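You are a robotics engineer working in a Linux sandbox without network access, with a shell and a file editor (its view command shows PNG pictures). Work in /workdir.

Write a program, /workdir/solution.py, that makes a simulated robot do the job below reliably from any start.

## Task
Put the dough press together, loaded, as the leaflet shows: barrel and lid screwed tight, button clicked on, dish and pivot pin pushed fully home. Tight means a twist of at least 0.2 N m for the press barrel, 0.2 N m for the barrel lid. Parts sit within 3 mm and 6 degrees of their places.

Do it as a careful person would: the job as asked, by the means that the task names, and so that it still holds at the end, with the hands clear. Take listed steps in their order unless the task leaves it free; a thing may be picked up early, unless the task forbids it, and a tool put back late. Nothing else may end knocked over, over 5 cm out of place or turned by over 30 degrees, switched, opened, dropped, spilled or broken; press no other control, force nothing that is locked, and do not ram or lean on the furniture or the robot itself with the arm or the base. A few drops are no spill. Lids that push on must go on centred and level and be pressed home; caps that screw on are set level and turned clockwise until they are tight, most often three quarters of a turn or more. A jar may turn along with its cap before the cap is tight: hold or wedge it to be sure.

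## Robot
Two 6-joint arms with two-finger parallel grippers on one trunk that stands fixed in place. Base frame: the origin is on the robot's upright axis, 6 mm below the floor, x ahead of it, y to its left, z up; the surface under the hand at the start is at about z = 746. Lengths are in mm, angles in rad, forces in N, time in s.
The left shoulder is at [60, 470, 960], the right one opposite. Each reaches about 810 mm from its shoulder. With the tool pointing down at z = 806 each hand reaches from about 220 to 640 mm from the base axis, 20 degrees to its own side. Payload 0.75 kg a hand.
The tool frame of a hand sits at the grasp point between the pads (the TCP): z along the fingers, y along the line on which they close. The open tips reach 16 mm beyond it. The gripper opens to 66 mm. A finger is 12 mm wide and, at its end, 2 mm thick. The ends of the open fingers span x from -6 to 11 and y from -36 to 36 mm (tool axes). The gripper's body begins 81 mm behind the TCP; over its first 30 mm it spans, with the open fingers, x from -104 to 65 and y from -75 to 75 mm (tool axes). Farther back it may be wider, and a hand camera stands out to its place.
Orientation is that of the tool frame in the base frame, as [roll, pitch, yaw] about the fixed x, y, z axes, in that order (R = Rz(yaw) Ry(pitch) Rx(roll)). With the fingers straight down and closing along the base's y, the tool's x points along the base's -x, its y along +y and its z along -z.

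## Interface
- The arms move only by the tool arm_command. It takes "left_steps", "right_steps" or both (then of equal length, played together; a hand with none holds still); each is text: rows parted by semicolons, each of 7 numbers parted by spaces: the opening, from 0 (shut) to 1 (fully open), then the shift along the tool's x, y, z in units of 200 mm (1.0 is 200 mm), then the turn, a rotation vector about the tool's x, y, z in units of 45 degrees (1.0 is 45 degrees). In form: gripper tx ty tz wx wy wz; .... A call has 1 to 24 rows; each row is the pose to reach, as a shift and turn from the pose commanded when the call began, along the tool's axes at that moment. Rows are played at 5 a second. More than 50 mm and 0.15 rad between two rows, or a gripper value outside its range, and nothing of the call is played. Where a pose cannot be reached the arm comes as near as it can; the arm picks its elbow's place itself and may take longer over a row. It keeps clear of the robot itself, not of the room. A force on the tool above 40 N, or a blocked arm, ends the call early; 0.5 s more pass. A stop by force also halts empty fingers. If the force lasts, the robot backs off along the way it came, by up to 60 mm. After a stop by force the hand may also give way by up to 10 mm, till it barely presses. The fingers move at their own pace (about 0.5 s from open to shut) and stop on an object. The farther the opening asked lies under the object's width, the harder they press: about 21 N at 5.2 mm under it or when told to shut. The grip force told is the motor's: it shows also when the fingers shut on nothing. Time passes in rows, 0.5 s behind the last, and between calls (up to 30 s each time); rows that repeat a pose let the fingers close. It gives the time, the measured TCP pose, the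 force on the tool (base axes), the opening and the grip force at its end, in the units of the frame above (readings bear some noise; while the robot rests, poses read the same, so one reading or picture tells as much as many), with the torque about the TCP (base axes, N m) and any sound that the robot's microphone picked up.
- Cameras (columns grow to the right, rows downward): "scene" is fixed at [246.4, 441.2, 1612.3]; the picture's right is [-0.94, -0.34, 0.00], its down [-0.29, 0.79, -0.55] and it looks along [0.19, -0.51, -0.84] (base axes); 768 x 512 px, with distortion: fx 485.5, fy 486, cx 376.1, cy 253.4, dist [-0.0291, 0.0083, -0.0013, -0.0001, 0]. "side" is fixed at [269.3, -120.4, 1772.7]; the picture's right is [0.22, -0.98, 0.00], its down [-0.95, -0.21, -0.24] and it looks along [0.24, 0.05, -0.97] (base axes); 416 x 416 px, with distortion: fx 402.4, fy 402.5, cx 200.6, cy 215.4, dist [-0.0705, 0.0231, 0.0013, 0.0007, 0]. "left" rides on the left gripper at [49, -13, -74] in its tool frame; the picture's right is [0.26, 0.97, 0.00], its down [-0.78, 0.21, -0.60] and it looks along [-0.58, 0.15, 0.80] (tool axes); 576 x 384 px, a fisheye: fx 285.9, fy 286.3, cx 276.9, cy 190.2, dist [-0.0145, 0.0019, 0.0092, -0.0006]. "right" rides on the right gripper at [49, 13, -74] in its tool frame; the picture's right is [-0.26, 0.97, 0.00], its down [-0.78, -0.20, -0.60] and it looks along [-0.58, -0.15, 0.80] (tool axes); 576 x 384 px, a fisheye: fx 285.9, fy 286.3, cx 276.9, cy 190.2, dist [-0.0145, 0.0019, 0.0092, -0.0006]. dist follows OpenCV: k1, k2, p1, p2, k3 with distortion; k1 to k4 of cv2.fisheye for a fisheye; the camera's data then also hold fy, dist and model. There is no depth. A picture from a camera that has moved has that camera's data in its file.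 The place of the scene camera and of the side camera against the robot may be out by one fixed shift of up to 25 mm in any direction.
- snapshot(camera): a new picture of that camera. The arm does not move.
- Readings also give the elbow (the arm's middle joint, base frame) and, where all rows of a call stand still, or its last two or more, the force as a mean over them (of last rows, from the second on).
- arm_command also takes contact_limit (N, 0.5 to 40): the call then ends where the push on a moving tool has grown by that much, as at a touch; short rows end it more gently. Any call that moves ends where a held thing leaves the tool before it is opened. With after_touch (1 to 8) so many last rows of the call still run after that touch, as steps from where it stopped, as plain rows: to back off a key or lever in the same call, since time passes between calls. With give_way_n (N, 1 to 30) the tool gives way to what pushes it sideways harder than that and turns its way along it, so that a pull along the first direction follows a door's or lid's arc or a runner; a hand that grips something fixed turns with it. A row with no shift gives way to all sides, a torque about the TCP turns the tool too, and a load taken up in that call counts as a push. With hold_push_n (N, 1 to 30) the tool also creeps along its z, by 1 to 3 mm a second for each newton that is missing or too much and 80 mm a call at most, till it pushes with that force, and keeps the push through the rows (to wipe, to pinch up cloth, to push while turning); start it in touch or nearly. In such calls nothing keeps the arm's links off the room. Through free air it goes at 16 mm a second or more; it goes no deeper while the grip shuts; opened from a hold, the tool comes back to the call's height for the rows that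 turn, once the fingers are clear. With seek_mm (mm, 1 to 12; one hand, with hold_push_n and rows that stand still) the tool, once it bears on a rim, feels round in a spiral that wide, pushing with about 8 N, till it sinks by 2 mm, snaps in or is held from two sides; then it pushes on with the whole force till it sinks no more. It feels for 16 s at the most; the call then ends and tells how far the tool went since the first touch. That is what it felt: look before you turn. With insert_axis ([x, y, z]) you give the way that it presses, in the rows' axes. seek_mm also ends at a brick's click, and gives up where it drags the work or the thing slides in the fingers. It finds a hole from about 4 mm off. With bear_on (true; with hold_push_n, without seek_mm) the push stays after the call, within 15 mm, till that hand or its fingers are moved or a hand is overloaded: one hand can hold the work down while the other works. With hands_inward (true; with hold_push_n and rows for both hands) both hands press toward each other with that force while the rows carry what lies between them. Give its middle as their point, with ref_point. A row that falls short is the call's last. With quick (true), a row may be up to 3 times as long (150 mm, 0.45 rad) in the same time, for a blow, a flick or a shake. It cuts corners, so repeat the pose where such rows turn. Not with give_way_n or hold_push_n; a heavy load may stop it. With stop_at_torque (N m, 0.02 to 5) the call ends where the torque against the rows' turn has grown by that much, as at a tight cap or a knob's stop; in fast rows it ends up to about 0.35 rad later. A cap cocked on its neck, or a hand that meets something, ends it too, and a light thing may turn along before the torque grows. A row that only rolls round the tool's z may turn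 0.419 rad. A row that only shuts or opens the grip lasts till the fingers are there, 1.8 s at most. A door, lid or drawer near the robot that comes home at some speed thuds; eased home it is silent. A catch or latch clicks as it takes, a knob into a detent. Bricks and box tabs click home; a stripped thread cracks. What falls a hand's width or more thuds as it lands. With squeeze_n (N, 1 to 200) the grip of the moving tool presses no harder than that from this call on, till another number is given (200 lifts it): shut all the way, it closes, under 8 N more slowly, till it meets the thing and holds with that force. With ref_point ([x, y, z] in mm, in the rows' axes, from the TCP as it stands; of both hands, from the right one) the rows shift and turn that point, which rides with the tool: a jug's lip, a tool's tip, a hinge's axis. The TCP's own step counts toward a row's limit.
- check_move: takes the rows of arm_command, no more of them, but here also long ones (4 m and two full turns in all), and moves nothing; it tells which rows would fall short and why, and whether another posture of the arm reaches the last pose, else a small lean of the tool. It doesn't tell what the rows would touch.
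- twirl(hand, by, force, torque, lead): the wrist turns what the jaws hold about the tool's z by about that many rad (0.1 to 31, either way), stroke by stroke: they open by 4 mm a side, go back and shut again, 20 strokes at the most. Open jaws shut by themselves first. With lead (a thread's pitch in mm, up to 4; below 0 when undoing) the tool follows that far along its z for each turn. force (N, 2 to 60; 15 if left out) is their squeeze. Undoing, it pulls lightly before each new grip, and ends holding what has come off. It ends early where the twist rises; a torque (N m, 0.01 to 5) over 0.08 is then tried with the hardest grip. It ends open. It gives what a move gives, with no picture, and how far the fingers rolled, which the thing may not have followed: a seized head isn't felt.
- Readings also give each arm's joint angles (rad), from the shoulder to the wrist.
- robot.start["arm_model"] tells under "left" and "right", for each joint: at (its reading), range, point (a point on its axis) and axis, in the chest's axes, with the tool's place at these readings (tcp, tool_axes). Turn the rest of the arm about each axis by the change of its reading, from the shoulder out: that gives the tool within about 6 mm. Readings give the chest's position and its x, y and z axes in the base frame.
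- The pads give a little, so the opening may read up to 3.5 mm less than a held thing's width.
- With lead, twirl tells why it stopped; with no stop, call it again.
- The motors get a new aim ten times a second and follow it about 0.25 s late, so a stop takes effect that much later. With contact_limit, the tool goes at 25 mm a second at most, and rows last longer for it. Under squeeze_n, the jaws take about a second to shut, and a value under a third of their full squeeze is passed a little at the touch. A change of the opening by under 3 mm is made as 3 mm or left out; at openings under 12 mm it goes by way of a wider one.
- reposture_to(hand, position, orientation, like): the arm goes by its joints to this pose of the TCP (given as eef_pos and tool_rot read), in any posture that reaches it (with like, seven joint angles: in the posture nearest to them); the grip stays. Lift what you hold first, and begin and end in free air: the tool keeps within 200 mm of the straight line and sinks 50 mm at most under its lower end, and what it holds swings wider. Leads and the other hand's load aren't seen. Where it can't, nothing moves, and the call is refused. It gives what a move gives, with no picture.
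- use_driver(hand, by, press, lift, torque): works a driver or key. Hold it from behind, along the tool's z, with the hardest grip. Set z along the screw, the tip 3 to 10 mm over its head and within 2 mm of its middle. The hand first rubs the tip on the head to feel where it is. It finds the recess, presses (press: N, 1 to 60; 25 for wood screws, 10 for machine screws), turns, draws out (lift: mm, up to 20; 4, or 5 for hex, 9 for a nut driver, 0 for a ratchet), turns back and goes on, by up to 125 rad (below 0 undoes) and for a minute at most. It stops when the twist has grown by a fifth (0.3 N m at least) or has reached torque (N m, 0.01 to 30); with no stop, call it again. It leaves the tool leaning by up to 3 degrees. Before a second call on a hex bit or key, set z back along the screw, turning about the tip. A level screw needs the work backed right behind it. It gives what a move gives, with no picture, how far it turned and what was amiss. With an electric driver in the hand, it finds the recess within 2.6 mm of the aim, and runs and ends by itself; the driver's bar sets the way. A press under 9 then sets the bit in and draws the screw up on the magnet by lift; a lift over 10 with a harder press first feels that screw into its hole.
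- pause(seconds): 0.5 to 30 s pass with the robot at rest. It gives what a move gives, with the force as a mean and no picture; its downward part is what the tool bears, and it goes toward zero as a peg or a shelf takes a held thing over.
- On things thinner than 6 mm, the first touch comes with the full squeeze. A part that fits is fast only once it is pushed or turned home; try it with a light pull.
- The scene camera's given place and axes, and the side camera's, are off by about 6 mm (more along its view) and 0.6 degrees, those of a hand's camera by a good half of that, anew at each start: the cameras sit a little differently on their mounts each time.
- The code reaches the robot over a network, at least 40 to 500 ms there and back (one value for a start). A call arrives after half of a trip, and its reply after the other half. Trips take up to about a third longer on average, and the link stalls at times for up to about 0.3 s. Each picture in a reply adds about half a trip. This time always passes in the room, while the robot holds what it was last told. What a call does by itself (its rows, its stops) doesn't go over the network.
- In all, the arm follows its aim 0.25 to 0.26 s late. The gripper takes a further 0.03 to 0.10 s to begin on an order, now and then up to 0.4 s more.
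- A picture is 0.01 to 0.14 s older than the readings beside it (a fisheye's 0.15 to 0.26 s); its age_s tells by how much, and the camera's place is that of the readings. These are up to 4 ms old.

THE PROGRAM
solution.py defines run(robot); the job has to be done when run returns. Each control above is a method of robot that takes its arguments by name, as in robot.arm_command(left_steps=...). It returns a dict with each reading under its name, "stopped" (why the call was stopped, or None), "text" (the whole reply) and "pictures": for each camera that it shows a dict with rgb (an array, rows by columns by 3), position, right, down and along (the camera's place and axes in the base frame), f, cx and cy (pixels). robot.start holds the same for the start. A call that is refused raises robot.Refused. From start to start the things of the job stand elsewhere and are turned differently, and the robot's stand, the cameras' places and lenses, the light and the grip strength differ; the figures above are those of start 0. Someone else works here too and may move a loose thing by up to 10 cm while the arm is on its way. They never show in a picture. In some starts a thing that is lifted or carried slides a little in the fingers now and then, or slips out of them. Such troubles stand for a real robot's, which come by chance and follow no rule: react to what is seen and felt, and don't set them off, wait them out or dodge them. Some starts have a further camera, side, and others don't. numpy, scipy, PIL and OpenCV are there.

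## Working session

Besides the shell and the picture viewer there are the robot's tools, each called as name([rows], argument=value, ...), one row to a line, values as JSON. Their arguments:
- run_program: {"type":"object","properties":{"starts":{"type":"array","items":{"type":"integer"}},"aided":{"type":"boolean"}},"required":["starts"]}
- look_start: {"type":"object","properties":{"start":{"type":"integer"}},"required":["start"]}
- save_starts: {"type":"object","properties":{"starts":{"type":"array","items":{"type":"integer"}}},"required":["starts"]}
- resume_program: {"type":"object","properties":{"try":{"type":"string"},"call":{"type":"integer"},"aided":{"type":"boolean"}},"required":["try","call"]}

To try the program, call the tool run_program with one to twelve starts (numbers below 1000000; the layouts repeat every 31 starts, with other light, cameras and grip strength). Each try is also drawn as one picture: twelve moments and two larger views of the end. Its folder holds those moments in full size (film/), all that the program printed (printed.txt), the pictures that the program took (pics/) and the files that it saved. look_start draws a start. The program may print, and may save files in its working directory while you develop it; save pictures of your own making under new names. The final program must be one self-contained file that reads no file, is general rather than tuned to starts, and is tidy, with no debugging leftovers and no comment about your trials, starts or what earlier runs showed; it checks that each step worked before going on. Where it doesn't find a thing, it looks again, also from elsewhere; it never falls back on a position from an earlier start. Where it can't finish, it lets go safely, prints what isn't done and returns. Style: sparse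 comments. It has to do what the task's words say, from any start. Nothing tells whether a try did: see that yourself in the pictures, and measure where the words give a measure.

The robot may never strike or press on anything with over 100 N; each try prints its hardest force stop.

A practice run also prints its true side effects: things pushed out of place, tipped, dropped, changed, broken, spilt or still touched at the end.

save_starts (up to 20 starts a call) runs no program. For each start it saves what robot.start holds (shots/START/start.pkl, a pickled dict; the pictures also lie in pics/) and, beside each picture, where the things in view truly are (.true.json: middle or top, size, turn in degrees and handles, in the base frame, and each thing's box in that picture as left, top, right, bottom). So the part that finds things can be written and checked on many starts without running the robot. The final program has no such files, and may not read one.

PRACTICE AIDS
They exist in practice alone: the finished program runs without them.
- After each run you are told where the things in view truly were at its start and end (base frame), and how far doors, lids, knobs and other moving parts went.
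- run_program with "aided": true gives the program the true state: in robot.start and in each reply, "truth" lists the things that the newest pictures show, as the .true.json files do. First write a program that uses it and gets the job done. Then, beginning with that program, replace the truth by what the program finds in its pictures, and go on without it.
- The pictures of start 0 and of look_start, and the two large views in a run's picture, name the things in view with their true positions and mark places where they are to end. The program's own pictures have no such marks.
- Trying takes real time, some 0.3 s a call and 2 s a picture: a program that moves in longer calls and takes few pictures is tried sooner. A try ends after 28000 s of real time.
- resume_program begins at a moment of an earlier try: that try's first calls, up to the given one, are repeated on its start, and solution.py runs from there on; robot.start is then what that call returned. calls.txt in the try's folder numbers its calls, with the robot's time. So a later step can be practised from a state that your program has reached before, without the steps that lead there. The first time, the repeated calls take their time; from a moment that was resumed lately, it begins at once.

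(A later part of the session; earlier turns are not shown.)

```bash
cd /workdir
cat src/k_steps.py
```

```text
# ---------------------------------------------------------------- fitting a part to the press

SEATS = {DISH: shift(0, -23.6, 16.1), DIE: shift(z=65.3), BARREL: shift(z=100), DOUGH: shift(z=80), PLUNGER: shift(z=120.5),
         LID: shift(z=131.7), BUTTON: shift(z=169.3), LEVER: PIVOT @ inv(LEVER_HOLE), PIN: PIVOT @ rz(np.pi / 2) @ shift(-5)}
# Offsets from the seat, in the stand's frame: where the part is brought to, where it meets the press, where it is let go.
WAYS = {thing: np.outer(heights, UP) for thing, heights in (
    (DIE, (34, 4, 0)), (BARREL, (48, 18, 4)), (DOUGH, (88, 58, 36)), (PLUNGER, (48, 18, 0)), (LID, (76, 46, 5)),
    (BUTTON, (39, 9, 0)))}
WAYS[DISH] = np.array([(0, -78, 38), (0, -66, 3), (0, -18, -2)])
WAYS[LEVER] = np.array([(-36, 0, 30), (-22, 0, 6), (0, 0, 6)])
WAYS[PIN] = np.array([(0, -55, 20), (0, -34, 0), (0, 0, 0)])
POKES = {DISH: pinches((0, -62, 11), (90, 270), TILTS[:3]), BUTTON: pinches((0, 0, 21), range(0, 360, 15), TILTS[:2]),
         PIN: pinches((-32, 0, 0), [0], TILTS[1:6])}
INWARD, CLEAR = np.array([0., 1., 0.]), 65 * UP
MIDWAY = np.array([320, 0])


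def seating(bench, thing):
    """Gives a function of arm and grasp that tells the cost and the tool pose of seating the part; and the least cost."""
    ends = [end for end in (np.eye(4), FLIP) if end[2, 2] not in bench.wrong_ends[-1:]] if thing is BARREL else [np.eye(4)]
    seats, way = np.concatenate([bench.stand @ SEATS[thing] @ end @ thing.twins for end in ends]), WAYS[thing] @ bench.stand[:3, :3].T
    known = {(arm, id(grasp)): best_tool(bench, arm, thing, grasp, seats, way) for arm, grasp in itertools.product(bench.arms, thing.grasps)}
    return lambda arm, grasp: known[arm, id(grasp)], min(map(first, known.values()))


def handy(bench, thing):
    """What a spot on the table should be like to bring the part from there to its seat, at once or after a new grip."""
    def onward(arm, grasp):
        extra = min(seated(arm, other)[0] + 5 * (other is not grasp) for other in thing.grasps) - least
        return 2 * extra if extra < 10 else np.inf

    seated, least = seating(bench, thing)
    return [(LANE, bench.stand)] * (DISH not in bench.fitted), MIDWAY + bench.whim, onward if least < np.inf else None


def put_by(bench, arm):
    set_down(bench, arm, find_spot(bench, arm.held, [(0, arm, carrying(arm, np.eye(4)))], *handy(bench, arm.held))[1])


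def fetch(bench, thing):
    """Picks the part up with a grasp that suits its seat, if need be by way of a better place on the table.

    Gives the arm, and the seat turned as suits that arm.
    """
    seated, least = seating(bench, thing)
    for patience in (4, 8, 16, 99, 99):
        takes = grips(bench, thing, bench.loose[thing])
        cost, *take = min(((cost + 2 * seated(*take[:2])[0], *take) for cost, *take in takes), key=first, default=[np.inf])
        if cost < 2 * least + patience:
            arm, grasp, _ = take
            note('FETCH', thing.name, arm.side, 'tilt', deg(np.arctan2(grasp[2, 0], -grasp[2, 2])), 'cost', cost, 'seat', seated(arm, grasp)[0], least)  #D
            pick(bench, thing, *take)
            return arm, inv(bench.stand) @ seated(arm, grasp)[1] @ inv(grasp)
        try:
            if takes:
                set_aside(bench, thing, *handy(bench, thing))
            else:
                draw_nearer(bench, thing)
        except Blocked:
            if cost == np.inf or thing not in bench.loose:
                raise
    raise Blocked(f'no way to bring the {thing.name} to its place')


def sight(bench, arm):
    """Measures the held part and the press in one picture; gives the stand's pose as this arm must take it here."""
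    view = View(bench, arm)
    if arm.held:
        view.find_held()
    for spread in ((1.5, 1.5, 1.5, .35, .35, .35), (6, 6, 2, .4, .4, 4)):
        fit = view.find_press(spread)
        if fit.score > .5:
            return fit.world
    raise Trouble('the stand is not where it was')


def line_up(bench, arm, seat):
    """Brings the held part to rest just short of where it meets the press; gives the tool pose that would seat it."""
    start, entry, end = WAYS[arm.held]
    back = unit(entry - end)
    bench.travel(arm, carrying(arm, bench.stand @ moved(seat, start)))
    arm.haven = carrying(arm, bench.stand @ moved(seat, entry + 14 * back))
    arm.glide(arm.haven, 6, .6)
    for gap in (9, 4):
        stand = sight(bench, arm)
        arm.glide(carrying(arm, stand @ moved(seat, entry + gap * back)), 2, .6)
    arm.glide(carrying(arm, stand @ moved(seat, entry + 2 * back)), 2, .6)
    tell(arm.held)  #D
    return carrying(arm, stand @ seat)


def press_home(arm, way, firmness, most, push=0):
    """Pushes on till the tool stays firmness mm behind its aim."""
    start = arm.tool(arm.aim)
    for depth in np.arange(2.5, most, 2.5):
        aim = moved(start, way * depth)
        if arm.solve(aim) is None or -arm.glide(aim, 2, push=way * push) @ way > firmness:
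            break


@contextlib.contextmanager
def poking(bench, thing, way, short):
    """Sets an arm's fingertips before a part that is up to short mm from its seat, and takes them away afterwards."""
    offsets = np.array([30 * UP, 0 * UP, 8 * way]) - (short + 8) * way
    cost, arm, touch = min(((best_tool(bench, arm, thing, touch, [bench.stand @ SEATS[thing]], offsets @ bench.stand[:3, :3].T)[0], arm, touch)
                            for arm, touch in itertools.product(bench.arms, POKES[thing])), key=first)
    if cost == np.inf:
        raise Blocked(f'the {thing.name} is out of reach')
    arm.opening, touch = OPEN / 2, SEATS[thing] @ touch
    bench.travel(arm, bench.stand @ moved(touch, offsets[0]))
    stand, arm.opening = sight(bench, arm), thing.width / 3
    for offset in (offsets[1] + 12 * UP, offsets[1], -3 * way):
        arm.glide(stand @ moved(touch, offset), 4, .3)
    yield arm
    arm.glide(stand @ moved(touch, -8 * way), 4)
    arm.glide(arm.haven, 10, .3)


def inspect(bench, thing, spread, tilts=(50, 40, 30)):
    """Looks at a fitted part from beside the column; gives its pose in the stand's frame."""
    def askew(arm, azimuth):
        return abs(np.cos(arm.bearing(bench.stand[:, 3]) + rad(azimuth) - heading(bench.stand))) + abs(azimuth) / 100

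    seat, sides = bench.fitted[thing], sorted(itertools.product(bench.arms, (0, -20, 20, -40, 40)), key=lambda side: askew(*side))
    views = (view for tilt in tilts for arm, azimuth in sides
             for view in views_of(bench, place(bench.stand @ seat, thing.middle), [(azimuth, tilt, 200)], [arm]))
    finds = []
    for view in itertools.islice(views, 3):
        stand = view.find(STAND.shape, bench.stand, (4, 4, 2, .4, .4, 4), shift(20, 0, 60), [STAND])
        if stand.score > .55:
            bench.calibration.disturb(2, .03)
            bench.calibration.update(view.arm, stand)
            fit = view.find(thing.shape, stand.world @ seat, spread, frame(seat.T, thing.middle), [thing])
            finds.append((fit.score, inv(stand.world) @ fit.world))
            if fit.score > .65:
                break
    if not finds:
        raise Trouble('the stand is not where it was')
    score, pose = max(finds, key=first)
    note('SEEN', thing.name, place(pose - seat, thing.middle), deg(untwist(pose @ inv(seat))[3:]), score); tell(thing, STAND)  #D
    if score < .45:
        unfit(bench, thing, seat)
    return pose


def offset_seen(bench, thing, *looks):
    return place(inspect(bench, thing, *looks) - bench.fitted[thing], thing.middle)


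def unfit(bench, thing, pose):
    bench.loose[thing] = bench.stand @ pose
    del bench.fitted[thing]
    raise Trouble(f'the {thing.name} is not in its place')


def let_go(bench, arm, seat, way=None):
    thing = arm.held
    bench.fitted[thing] = seat @ rz(heading(arm.grasp @ arm.hold) if thing is DIE else 0)
    release(arm, thing.opening, way)
    tell(thing)  #D


def lower(bench, thing, *depths):
    """Sets a round part down along the press's axis, unless it is there already."""
    if thing not in bench.fitted:
        arm, seat = fetch(bench, thing)
        if not feed(arm, line_up(bench, arm, seat), -UP, 0 * UP, *depths) and thing is not DIE:
            raise Trouble(f'the {thing.name} does not go in')
        let_go(bench, arm, seat, CLEAR)


def screwing(bench, height):
    """The cost, the arm and the tool's pose in the stand's frame halfway through a stroke."""
    options = [(arm, aimed(UP * height, rad(azimuth), 0)) for arm in bench.arms for azimuth in (0, 180)]
    return min(((strain(arm, bench.stand @ moved(rz(rad([40, -40, 0])) @ tool, np.outer([0, 0, 30], UP))).max(), arm, tool)
                for arm, tool in options), key=first)


def tighten(arm):
    """Raises the twist little by little; tells whether it became high or stayed so."""
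    twists = []
    for least in (-1, 0, .1, .15, .2, .2, .2):
        arm.send([arm.order + np.eye(6)[5] * .03] * 2)
        twists.append(arm.torque)
        if not least < arm.torque < .45:
            break
    note('TIGHTEN', np.array(twists), arm.width)  #D
    return arm.torque >= .45 or min(twists[-3:]) > .32


def rise_of(bench, thing):
    return offset_seen(bench, thing, (1, 1, 5, 1, 1, .1))[2]


def screw(bench, thing):
    """Turns a part clockwise, in strokes that keep the fingers off the column; tells whether it came tight."""
    seat, rise = bench.fitted[thing], np.clip(rise_of(bench, thing), 0, 9)
    _, arm, middle = screwing(bench, place(seat, thing.points)[:, 2].max() + 7)
    arm.opening = OPEN
    bench.travel(arm, bench.stand @ shift(z=rise + 30) @ middle)
    arm.glide(bench.stand @ shift(z=rise + 22) @ middle, 5, .4)
    try:
        bench.fitted[thing] = moved(seat, rise * UP)
        start, tight = sight(bench, arm) @ rz(rad(40)) @ middle, False
    finally:
        bench.fitted[thing] = seat
    arm.glide(shift(z=rise + 10) @ start, 12, .4)
    for stroke in range(15):
        arm.settle(shift(z=max(rise - stroke / 2, 0)) @ start, 14)
        arm.grip(0)
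        if not thing.fills(arm.width):
            raise Trouble(f'the grip missed the {thing.name}')
        try:
            arm.follow([arm.aim + np.eye(6)[5] * rad(angle) for angle in range(4, 73, 4)], stop_at_torque=.24)
            note('stroke', arm.torque, arm.width)  #D
            tight = arm.torque > .2 and tighten(arm)
        except Stopped:
            tight = tighten(arm)
        tell(thing, STAND)  #D
        if tight:
            break
        arm.relax()
        arm.grip(OPEN)
        arm.recover()
    release(arm, OPEN, CLEAR)
    if tight and rise_of(bench, thing) > 1.5:
        raise Trouble(f'the {thing.name} is not screwed home')
    return tight


# ---------------------------------------------------------------- the steps of the leaflet

def slide_dish_in(bench):
    if DISH not in bench.fitted:
        arm, seat = fetch(bench, DISH)
        tool = line_up(bench, arm, seat)
        for offset in ((0, -54, -2), WAYS[DISH][2]):
            arm.glide(moved(tool, bench.stand[:3, :3] @ offset), 4)
        let_go(bench, arm, seat)
    for firmness in (4, 7, 10):
        with poking(bench, DISH, INWARD, 22) as arm:
            press_home(arm, bench.stand[:3, 1], firmness, 2 * firmness + 8)
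        if abs(offset_seen(bench, DISH, (2, 6, 1, .5, .5, 2), (15, 28, 5))[1:]).max() < 1.3:
            return
    raise Trouble('the dish does not go home')


def seat_die(bench):
    lower(bench, DIE, 1.5, 2)
    offset = offset_seen(bench, DIE, (1.5, 1.5, 2, 1.5, 1.5, 20), (12, 22, 2))
    if norm(offset) > 2.5:
        unfit(bench, DIE, moved(bench.fitted[DIE], offset))


def screw_barrel_on(bench):
    """Only one end takes the thread; where the barrel slides right down or turns freely, it is turned over."""
    for _ in range(3):
        if BARREL not in bench.fitted:
            arm, seat = fetch(bench, BARREL)
            tool, foot = line_up(bench, arm, seat), -38 * seat[2, 2] * UP
            if not feed(arm, tool, -UP, foot, 2.5, 12):
                raise Trouble('the barrel does not go on')
            if (arm.tool() - tool)[2, 3] < 3 and len(bench.wrong_ends) != 1 and feed(arm, arm.haven, UP, foot, 6):
                bench.wrong_ends.append(np.sign(seat[2, 2]))
                put_by(bench, arm)
                continue
            let_go(bench, arm, seat)
        if screw(bench, BARREL):
            return
        seat = bench.fitted.pop(BARREL)
        bench.loose[BARREL] = bench.stand @ seat
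        bench.wrong_ends.append(np.sign(seat[2, 2]))
    raise Trouble('the barrel does not come tight')


def load_dough(bench):
    """The roll is let go halfway in, since the fingers do not fit into the barrel."""
    lower(bench, DOUGH, 41, 48, 4.5)


def insert_plunger(bench):
    lower(bench, PLUNGER, 4, 7)
    offset = offset_seen(bench, PLUNGER, (1, 1, 8, 2, 2, .1))
    if offset[2] > 8:
        unfit(bench, PLUNGER, moved(bench.fitted[PLUNGER], offset))


def screw_lid_on(bench):
    lower(bench, LID, 7.5, 9)
    if not screw(bench, LID):
        raise Trouble('the lid does not come tight')


def click_button_on(bench):
    """The push goes through the dough, which bears a brief one without a dent."""
    def clicked():
        return any('snap' in arm.heard for arm in bench.arms)

    lower(bench, BUTTON, 4, 5.5)
    inspect(bench, BUTTON, (1.5, 1.5, 3, 2, 2, .1))
    with poking(bench, BUTTON, -UP, 5) as arm:
        for depth, rows in ((32, 1), (39, 1), (46, 1), (46, 2), (46, 3)):
            if not clicked():
                arm.jab(-depth * UP, rows)
                note('JAB', depth, arm.heard); tell(PLUNGER)  #D
    if not clicked():
        raise Trouble('the button does not click')


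def roll_lever_over(bench):
    """Stands the lever on a narrow face by twisting its round rod."""
    pose, rods = bench.loose[LEVER], pinches((-46, 0, 0), (0, 180), TILTS[:4], -2)
    cost, roll, arm, grasp, tool = min(
        ((cost + best_tool(bench, arm, LEVER, grasp, [pose @ roll @ roll])[0], roll, arm, grasp, tool) for roll in rx(rad([-34, 34]))
         for cost, arm, grasp, tool in grips(bench, LEVER, pose, [roll.T @ rod for rod in rods])), key=first, default=[np.inf] * 5)
    if cost == np.inf:
        raise Blocked('the lever cannot be rolled over')
    take_hold(bench, LEVER, arm, grasp, tool)
    for turn in (roll, roll @ roll):
        arm.glide(shift(z=3) @ bench.loose[LEVER] @ turn @ grasp)
    release(arm, 24)


def fetch_lever(bench):
    for _ in range(3):
        arm, seat = fetch(bench, LEVER)
        if not holds_lever_flat(arm):
            return arm, seat
        put_by(bench, arm)
        roll_lever_over(bench)
    raise Trouble('the lever lies on its side')


def lay_lever_in(bench):
    if LEVER not in bench.fitted:
        arm, seat = fetch_lever(bench)
        tool, way = line_up(bench, arm, seat), bench.stand[:3, 0]
        if not feed(arm, moved(tool, 6 * UP), way, (96, 0, 0), 4, 8, 4.5):
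            raise Trouble('the lever does not go in')
        for along, height in ((3, 4), (4, 2), (4, 0), (3, -3)):
            arm.glide(moved(tool, along * way + height * UP), 2)
            tell(LEVER)  #D
        let_go(bench, arm, seat)
    pose = inspect(bench, LEVER, (3, .7, 2, .3, 2, 1))
    if norm((pose @ LEVER_HOLE - PIVOT)[::2, 3]) > 2.5:
        unfit(bench, LEVER, pose)


def push_pin_home(bench):
    way = bench.stand[:3, 1]
    if PIN not in bench.fitted:
        arm, seat = fetch(bench, PIN)
        if not feed(arm, line_up(bench, arm, seat), way, (25, 0, 0), 2, 3, 4.5, 5):
            raise Trouble('the pin does not go in')
        press_home(arm, way, 7, 4, 10)
        let_go(bench, arm, seat, 20 * UP - 20 * way)
    for briskness in (0, 18, 26):
        short = -offset_seen(bench, PIN, (.7, 4, .7, 1, .1, 1), (5, 18, 30))[1]
        if short < 1.2:
            return
        with poking(bench, PIN, INWARD, short) as arm:
            if briskness:
                arm.jab(way * briskness, 3)
            else:
                press_home(arm, way, 4, 8, 12)
    raise Trouble('the pin does not go home')
```

```bash
cd /workdir && cat src/j_handling.py src/m_run.py
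```

```text
# ---------------------------------------------------------------- picking up and setting down

HOVER = 45
MOST_LOAD = 13.5  # N m that a shoulder can still raise
HOLDERS = {DOUGH: SAUCER, PIN: CRADLE}
MOVABLE = (DISH, DIE, BARREL, PLUNGER, LID, BUTTON, LEVER)
FEELERS = [0 * UP, 0 * UP, *circle(5, 1.4)[[0, 2, 4, 1, 3]], *circle(7, 2.8)[[0, 3, 6, 2, 5, 1, 4]], 0 * UP, 0 * UP]


def above(tools, height=HOVER):
    """Tool poses raised along their pads."""
    return moved(tools, unit(UP - tools[..., :3, 1] * tools[..., 2:3, 1]) * height)


def strain(arm, tools):
    """How awkward each tool pose is for the arm: more so near where it got stuck, infinitely at its limits."""
    q = arm.inverse(tools) - .01 * arm.errors[:6]
    within = ((q > [-2.9, -1.7, .52, -2.9, .28, -2.85]) & (q < [2.9, 1.205, 2.9, 2.9, 2.08, 2.85])).all(-1)
    within &= (tools[..., 2, 2] < -.4) & (abs(tools[..., 2, 1]) < .8)
    over = np.maximum(abs(q[..., 1:]) * [1, -1, 1, -1, 1] + [-1.1, .95, -.8, .6, -2.3], 0) ** 2 @ [150, 6, 1, 5, 2]
    leaning = np.arccos(np.minimum(-tools[..., 2, 2], 1)) ** 2 + 8 * tools[..., 2, 1] ** 2
    return np.where(within, leaning + over + .05 * abs(q[..., 5]) + 3 * arm.stuck_at(tools), np.inf)


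def blindness(bench, arm, tool, thing, grasp):
    """A cost that rises where the camera sees little of the press past the fingers."""
    near = [(finger_solids(thing.width), inv(arm.mount)), (thing.shape, inv(grasp @ arm.mount))]
    count = len(Outline(arm.picture, bench.press, inv(tool @ arm.mount) @ bench.stand, near).points)
    return (60 / count) ** 2 if count > 40 else 30 - count / 4


def best_tool(bench, arm, thing, grasp, poses, way=None):
    """The cost and the tool pose that suit the grasp best, for the thing in any of the poses; way holds offsets to pass."""
    tools, obstacles, best = np.array(poses) @ grasp, bench.poses([thing]), (np.inf, None)
    passed = np.array([tools, above(tools)]) if way is None else moved(tools, way[:, None])
    openings = [thing.opening, OPEN] if way is None else [thing.opening] * len(way)
    costs, touched = strain(arm, passed).max(0), [thing, HOLDERS.get(thing), *bench.fitted]
    costs[(tools[:, 2, :3] @ finger_points(thing.opening).T).min(1) + tools[:, 2, 3] < bench.table] = np.inf
    weight = thing.weight * all(grasp is not drag for drag in thing.drags)
    for i in np.argsort(costs):
        if costs[i] >= best[0]:
            break
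        on_table, postures = way is None and tools[i, 2, 3] < bench.table + 60, [arm.solve(tool) for tool in passed[:, i]]
        gap = min(bench.clearance(arm, q, opening, {**obstacles, thing: tool @ inv(grasp)}, touched, tips=on_table)
                  for q, tool, opening in zip(postures, passed[:, i], openings))
        if gap > 3:
            load = max(arm.loads(q)[1] + weight * arm.loads(q, AT_PADS)[1] for q in postures) if weight > 1 else 0
            cost = costs[i] + 2 * max(1 - gap / 16, 0) ** 2 + 3 * max(load + .9 - MOST_LOAD, 0) ** 2
            if way is not None and cost < best[0]:
                cost += blindness(bench, arm, moved(tools[i], way[:2].mean(0)), thing, grasp)
            if load < MOST_LOAD and cost < best[0]:
                best = cost, tools[i]
    return best


def grips(bench, thing, pose, grasps=None):
    """All ways to take the thing at the pose, as cost, arm, grasp and tool pose; the cheapest first."""
    found = []
    for arm, grasp in itertools.product(bench.arms, grasps or thing.grasps):
        cost, tool = best_tool(bench, arm, thing, grasp, pose @ thing.twins)
        if tool is not None:
            found.append((cost, arm, grasp, tool))
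    return sorted(found, key=first)


def take_hold(bench, thing, arm, grasp, tool):
    """Looks closely and grips; gives the tool pose."""
    arm.opening = OPEN
    bench.travel(arm, above(tool))
    for height in (HOVER - 6, HOVER - 12):
        planned = bench.loose[thing]
        fit = find_near(View(bench, arm), thing, planned, 6)
        if fit.score < .5:
            raise Trouble(f'the {thing.name} is not where it was')
        bench.loose[thing], change = fit.world, (fit.world - planned)[:3, 3]
        tool = moved(tool, change) if thing.spins_at(planned) else fit.world @ inv(planned) @ tool
        arm.opening = thing.opening
        arm.glide(above(tool, height), 4, .6)
        if norm(change) < 8:
            break
    arm.glide(above(tool, 8), 8, .6)
    arm.glide(tool, 4, .1)
    arm.grip(0, thing.squeeze)
    if not thing.fills(arm.width):
        raise Trouble(f'the grip missed the {thing.name}')
    arm.hold, arm.grasp = inv(grasp), grasp
    if thing is DIE:
        arm.hold = arm.hold @ rz(heading(inv(tool @ arm.hold) @ fit.world))
    return tool


def feed(arm, tool, way, tip, enough, inside=0, lead=6, push=0):
    """Advances the held part till its tip is enough mm short of where the tool pose puts it, or rests nearer than inside.

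    Where it catches sooner, it tries beside and a little harder. Tells whether it got there.
    """
    def offset():
        miss = place((arm.tool() - tool) @ arm.hold, tip)
        return -miss @ way, miss - (miss @ way) * way

    deepest, aside, trim, catches = offset()[0], np.zeros(3), np.zeros(3), []
    while deepest > enough:
        harder = min(1 + len(catches) / 8, 1.5)
        arm.glide(moved(tool, aside + trim - way * (max(deepest, enough + 1) - lead * harder)), 2, push=way * push * harder ** 2)
        short, beside = offset()
        note('feed', short, beside, aside); tell(arm.held)  #D
        if short > max(deepest - 1.5, enough):
            tries = sum(catch < short + 3 for catch in catches)
            if short < inside or tries >= len(FEELERS) or len(catches) > 25:
                return short < inside
            catches.append(min(deepest, short))
            trim = np.clip(trim + .6 * (aside - beside), -2.5, 2.5)
            aside = place(swing(UP, way), FEELERS[tries])
            arm.glide(moved(tool, aside + trim - way * (short + 3)), 3)
        deepest = min(deepest, short)
    return True


def pick(bench, thing, arm, grasp, tool):
    """Lifts the thing; where it does not come up, it is put back and counts as heavier."""
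    tool = take_hold(bench, thing, arm, grasp, tool)
    arm.held, arm.burden, pose = thing, thing.weight, bench.loose.pop(thing)
    try:
        free = pose[2, 3] < bench.table + 60 or feed(arm, above(tool), UP, thing.middle, HOVER - 20)
        if free and arm.glide(above(tool), 10, .5)[2] > -20:
            return View(bench, arm).find_held(.4)
    except Stopped:
        if not thing.fills(arm.width):
            raise
    bench.loose[thing], thing.weight = pose, thing.weight + .6
    arm.glide(tool)
    release(arm, thing.opening)
    raise Trouble(f'the {thing.name} cannot be lifted')


def release(arm, opening, way=None):
    """Eases off, opens and draws back."""
    arm.relax()
    arm.grip(min(OPEN, max(opening, arm.width + 8)))
    arm.held, tool = None, arm.tool()
    for share in (1, .8, .6, .3):
        arm.haven = above(tool, share * HOVER) if way is None else moved(tool, share * way)
        if arm.solve(arm.haven) is not None:
            arm.glide(arm.haven, 10, .3)
            return


def carrying(arm, pose):
    """The tool pose that brings the held thing to the pose."""
    return pose @ rz(heading(arm.grasp @ arm.hold) if arm.held.twins is SPINS else 0) @ inv(arm.hold)


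def set_down(bench, arm, pose):
    thing, tool = arm.held, carrying(arm, pose)
    bench.travel(arm, shift(z=HOVER) @ tool)
    arm.glide(shift(z=8) @ tool, 10, .6)
    for depth in (3, 6, 9):
        if arm.glide(shift(z=-depth) @ tool, 3)[2] > 1.5:
            break
    bench.loose[thing] = tool @ arm.hold
    release(arm, thing.opening)


def room_around(things, points):
    return np.min([footprint_gap(thing, pose, points).min(-1) for thing, pose in things], axis=0)


def free_spots(bench, thing, zones, towards):
    """Poses on the table in which the thing keeps clear of the others and of the zones; near and roomy ones first."""
    grid, spots = np.array(list(itertools.product(range(250, 620, 15), range(-330, 430, 15), [bench.table]))), []
    for pose in (SPINS[:1] if thing.spins_at(thing.rests[0]) else SPINS[::2]) @ thing.rests[0]:
        corners = place(pose, thing.points)
        points = grid[:, None] + corners[np.unique((corners[:, :2] / 12).round(), axis=0, return_index=True)[1]]
        room = room_around([*bench.poses([thing]).items(), *zones], points)
        costs = norm(grid[:, :2] - towards, axis=1) + 5 * np.maximum(38 - room, 0)
        costs[(room < 14) | (PLATFORM.gap(points).min(1) < 12) | (bench.ground.gap(points).max(1) > 8)] = np.inf
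        while costs.min() < np.inf:
            spots.append((costs.min(), moved(pose, grid[costs.argmin()])))
            costs[norm(grid - grid[costs.argmin()], axis=1) < 28] = np.inf
    return [pose for _, pose in sorted(spots, key=first)]


def find_spot(bench, thing, takes, zones, towards, onward=None):
    """Chooses a grip and a free spot from which the thing can be taken up once the stand is placed; onward prices that next grip."""
    def cheapest(bench, options, spot):
        best = np.inf, None, None
        for option in options:
            if option[0] < best[0]:
                cost, tool = best_tool(bench, option[1], thing, option[2], spot @ thing.twins)
                best = min(best, (cost + option[0], option, tool), key=first)
        return best

    plans, retakes = [], sorted(((onward(*grip) if onward else 0, *grip) for grip in itertools.product(bench.arms, thing.grasps)), key=first)
    future = bench.supposing(dict(zones).get(LANE, bench.stand))
    for spot in free_spots(bench, thing, zones, towards)[:400]:
        later, _, _ = cheapest(future, retakes, spot)
        cost, take, goal = cheapest(bench, takes * int(later < np.inf), spot)
        if cost < np.inf:
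            plans.append((cost + later + .15 * len(plans), take, goal @ inv(take[2])))
            if min(map(first, plans)) < 1.5 + .5 * len(plans):
                break
    if onward and not plans:
        return find_spot(bench, thing, takes, zones, towards)
    if not plans:
        raise Blocked(f'no place to move the {thing.name} to')
    note('ASIDE', thing.name, min(plans, key=first)[1][1].side, '->', min(plans, key=first)[2][:3, 3], 'cost', min(plans, key=first)[0])  #D
    return min(plans, key=first)[1:]


def set_aside(bench, thing, *wishes):
    takes = grips(bench, thing, bench.loose[thing])
    if not takes:
        raise Blocked(f'the {thing.name} is out of reach')
    (_, arm, grasp, tool), spot = find_spot(bench, thing, takes, *wishes)
    pick(bench, thing, arm, grasp, tool)
    set_down(bench, arm, spot)


def draw_nearer(bench, thing):
    """Slides a thing out from where it cannot be lifted, after clearing its way."""
    pose, plans = bench.loose[thing], []
    takes = grips(bench, thing, pose, thing.drags)[:6]
    for step in np.concatenate([circle(12, length) for length in (35, 70, 110, 160)]) if takes else ():
        swept = place(pose, thing.points) + np.linspace(0, step, 8)[:, None]
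        gaps = {other: footprint_gap(other, at, swept).min(1) for other, at in bench.poses([thing]).items()}
        near = [other for other, gap in gaps.items() if gap.min() < min(12, gap[0] - 1)]
        if all(other in MOVABLE and other in bench.loose for other in near) and bench.ground.gap(swept[-1]).max() < 8:
            cleared = bench.supposing(bench.stand, near)
            later = min([grip[0] for grip in grips(cleared, thing, moved(pose, step))] + [20 + step[0] / 10]) + 4 * len(near)
            for _, arm, grasp, tool in takes:
                cost = sum(best_tool(cleared, arm, thing, grasp, [moved(tool @ inv(grasp), step * share)])[0] for share in (0, .5, 1))
                plans.append((cost / 3 + later + (2 * abs(step @ tool[:3, 1]) + norm(step)) / 150, arm, grasp, tool, step, near))
    cost, arm, grasp, tool, step, near = min(plans, key=first, default=[np.inf] * 6)
    if cost == np.inf:
        raise Blocked(f'the {thing.name} is out of reach')
    note('DRAW', thing.name, arm.side, step, 'cost', cost)  #D
    for other in near:
        zones = [(thing, moved(pose, step * share + margin)) for share in (0, .5, 1) for margin in circle(4, 20)]
        set_aside(bench, other, zones + [(LANE, bench.stand)], bench.loose[other][:2, 3])
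    tool = take_hold(bench, thing, arm, grasp, tool)
    miss = arm.glide(moved(tool, step + UP), 6)
    bench.loose[thing] = moved(bench.loose[thing], step + miss * [1, 1, 0])
    release(arm, thing.opening)
# ---------------------------------------------------------------- the whole job

STEPS = {'placing the stand': place_stand, 'the dish': slide_dish_in, 'the die': seat_die, 'the barrel': screw_barrel_on,
         'the dough': load_dough, 'the plunger': insert_plunger, 'the lid': screw_lid_on, 'the button': click_button_on,
         'the lever': lay_lever_in, 'the pin': push_pin_home}


def wake(bench):
    for arm in bench.arms[::-1]:
        mounted = find_mount(arm, arm.picture)
        arm.restart(arm.solve(aimed((340, -440 * arm.sign, bench.table + 315), 0, 0)))
        note('mount', mounted)  #D
        if not mounted:
            find_mount(arm, View(bench, arm).picture)


def take_stock(bench):
    """Measures the stand with both arms, seeking it anew where it has gone, and then finds the loose things."""
    for _ in range(4):
        if all(measure_stand(bench, [arm], 2 if bench.ground else 5) for arm in bench.arms):
            return look_around(bench)
        bench.calibration.disturb(25, .2, find_stand(bench) @ inv(bench.stand))
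    raise Trouble('the stand cannot be measured')


def fallen(bench, thing, pose):
    return moved(pose, UP * (bench.table - place(pose, thing.points)[:, 2].min()))


def back_off(bench):
    """Brings the hands into free air, and puts down what they carry."""
    for arm in bench.arms:
        if arm.held and not arm.held.fills(arm.width):
            bench.loose[arm.held] = fallen(bench, arm.held, arm.tool() @ arm.hold)
            arm.held, arm.burden = None, 0
        if not arm.held and arm.opening == 0 and arm.width > 4:
            arm.relax()
            arm.grip(min(OPEN, arm.width + 18))
        if arm.haven is not None:
            arm.glide(arm.haven, 6)
    for arm in bench.arms:
        if arm.held:
            put_by(bench, arm)


def lay_down(bench, arm):
    """Lowers what the hand still holds straight down till it rests, and lets go."""
    tool = arm.tool()
    with contextlib.suppress(Trouble):
        for depth in np.arange(5, tool[2, 3] - bench.table, 5):
            if arm.glide(shift(z=-depth) @ tool)[2] > 5:
                break
    release(arm, arm.held.opening)


def attempt(bench, step, fresh):
    for left in range(6)[::-1]:
        try:
            if fresh:
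                back_off(bench)
                take_stock(bench)
            return step(bench)
        except Exception as trouble:
            note('TROUBLE', repr(trouble), where(trouble))  #D
            fresh = True
            if not left:
                raise


def run(robot):
    bench, left = Bench(robot), list(STEPS)
    try:
        wake(bench)
        while left:
            note('=====', left[0])  #D
            attempt(bench, STEPS[left[0]], bench.ground is None)
            left.pop(0)
    except Exception as trouble:
        print(f'Gave up because {trouble}. Not done: {", ".join(left)}.')
        with contextlib.suppress(Trouble, robot.Refused):
            back_off(bench)
    for arm in bench.arms:
        with contextlib.suppress(Trouble, robot.Refused):
            if arm.held:
                lay_down(bench, arm)
            bench.park(arm)
```

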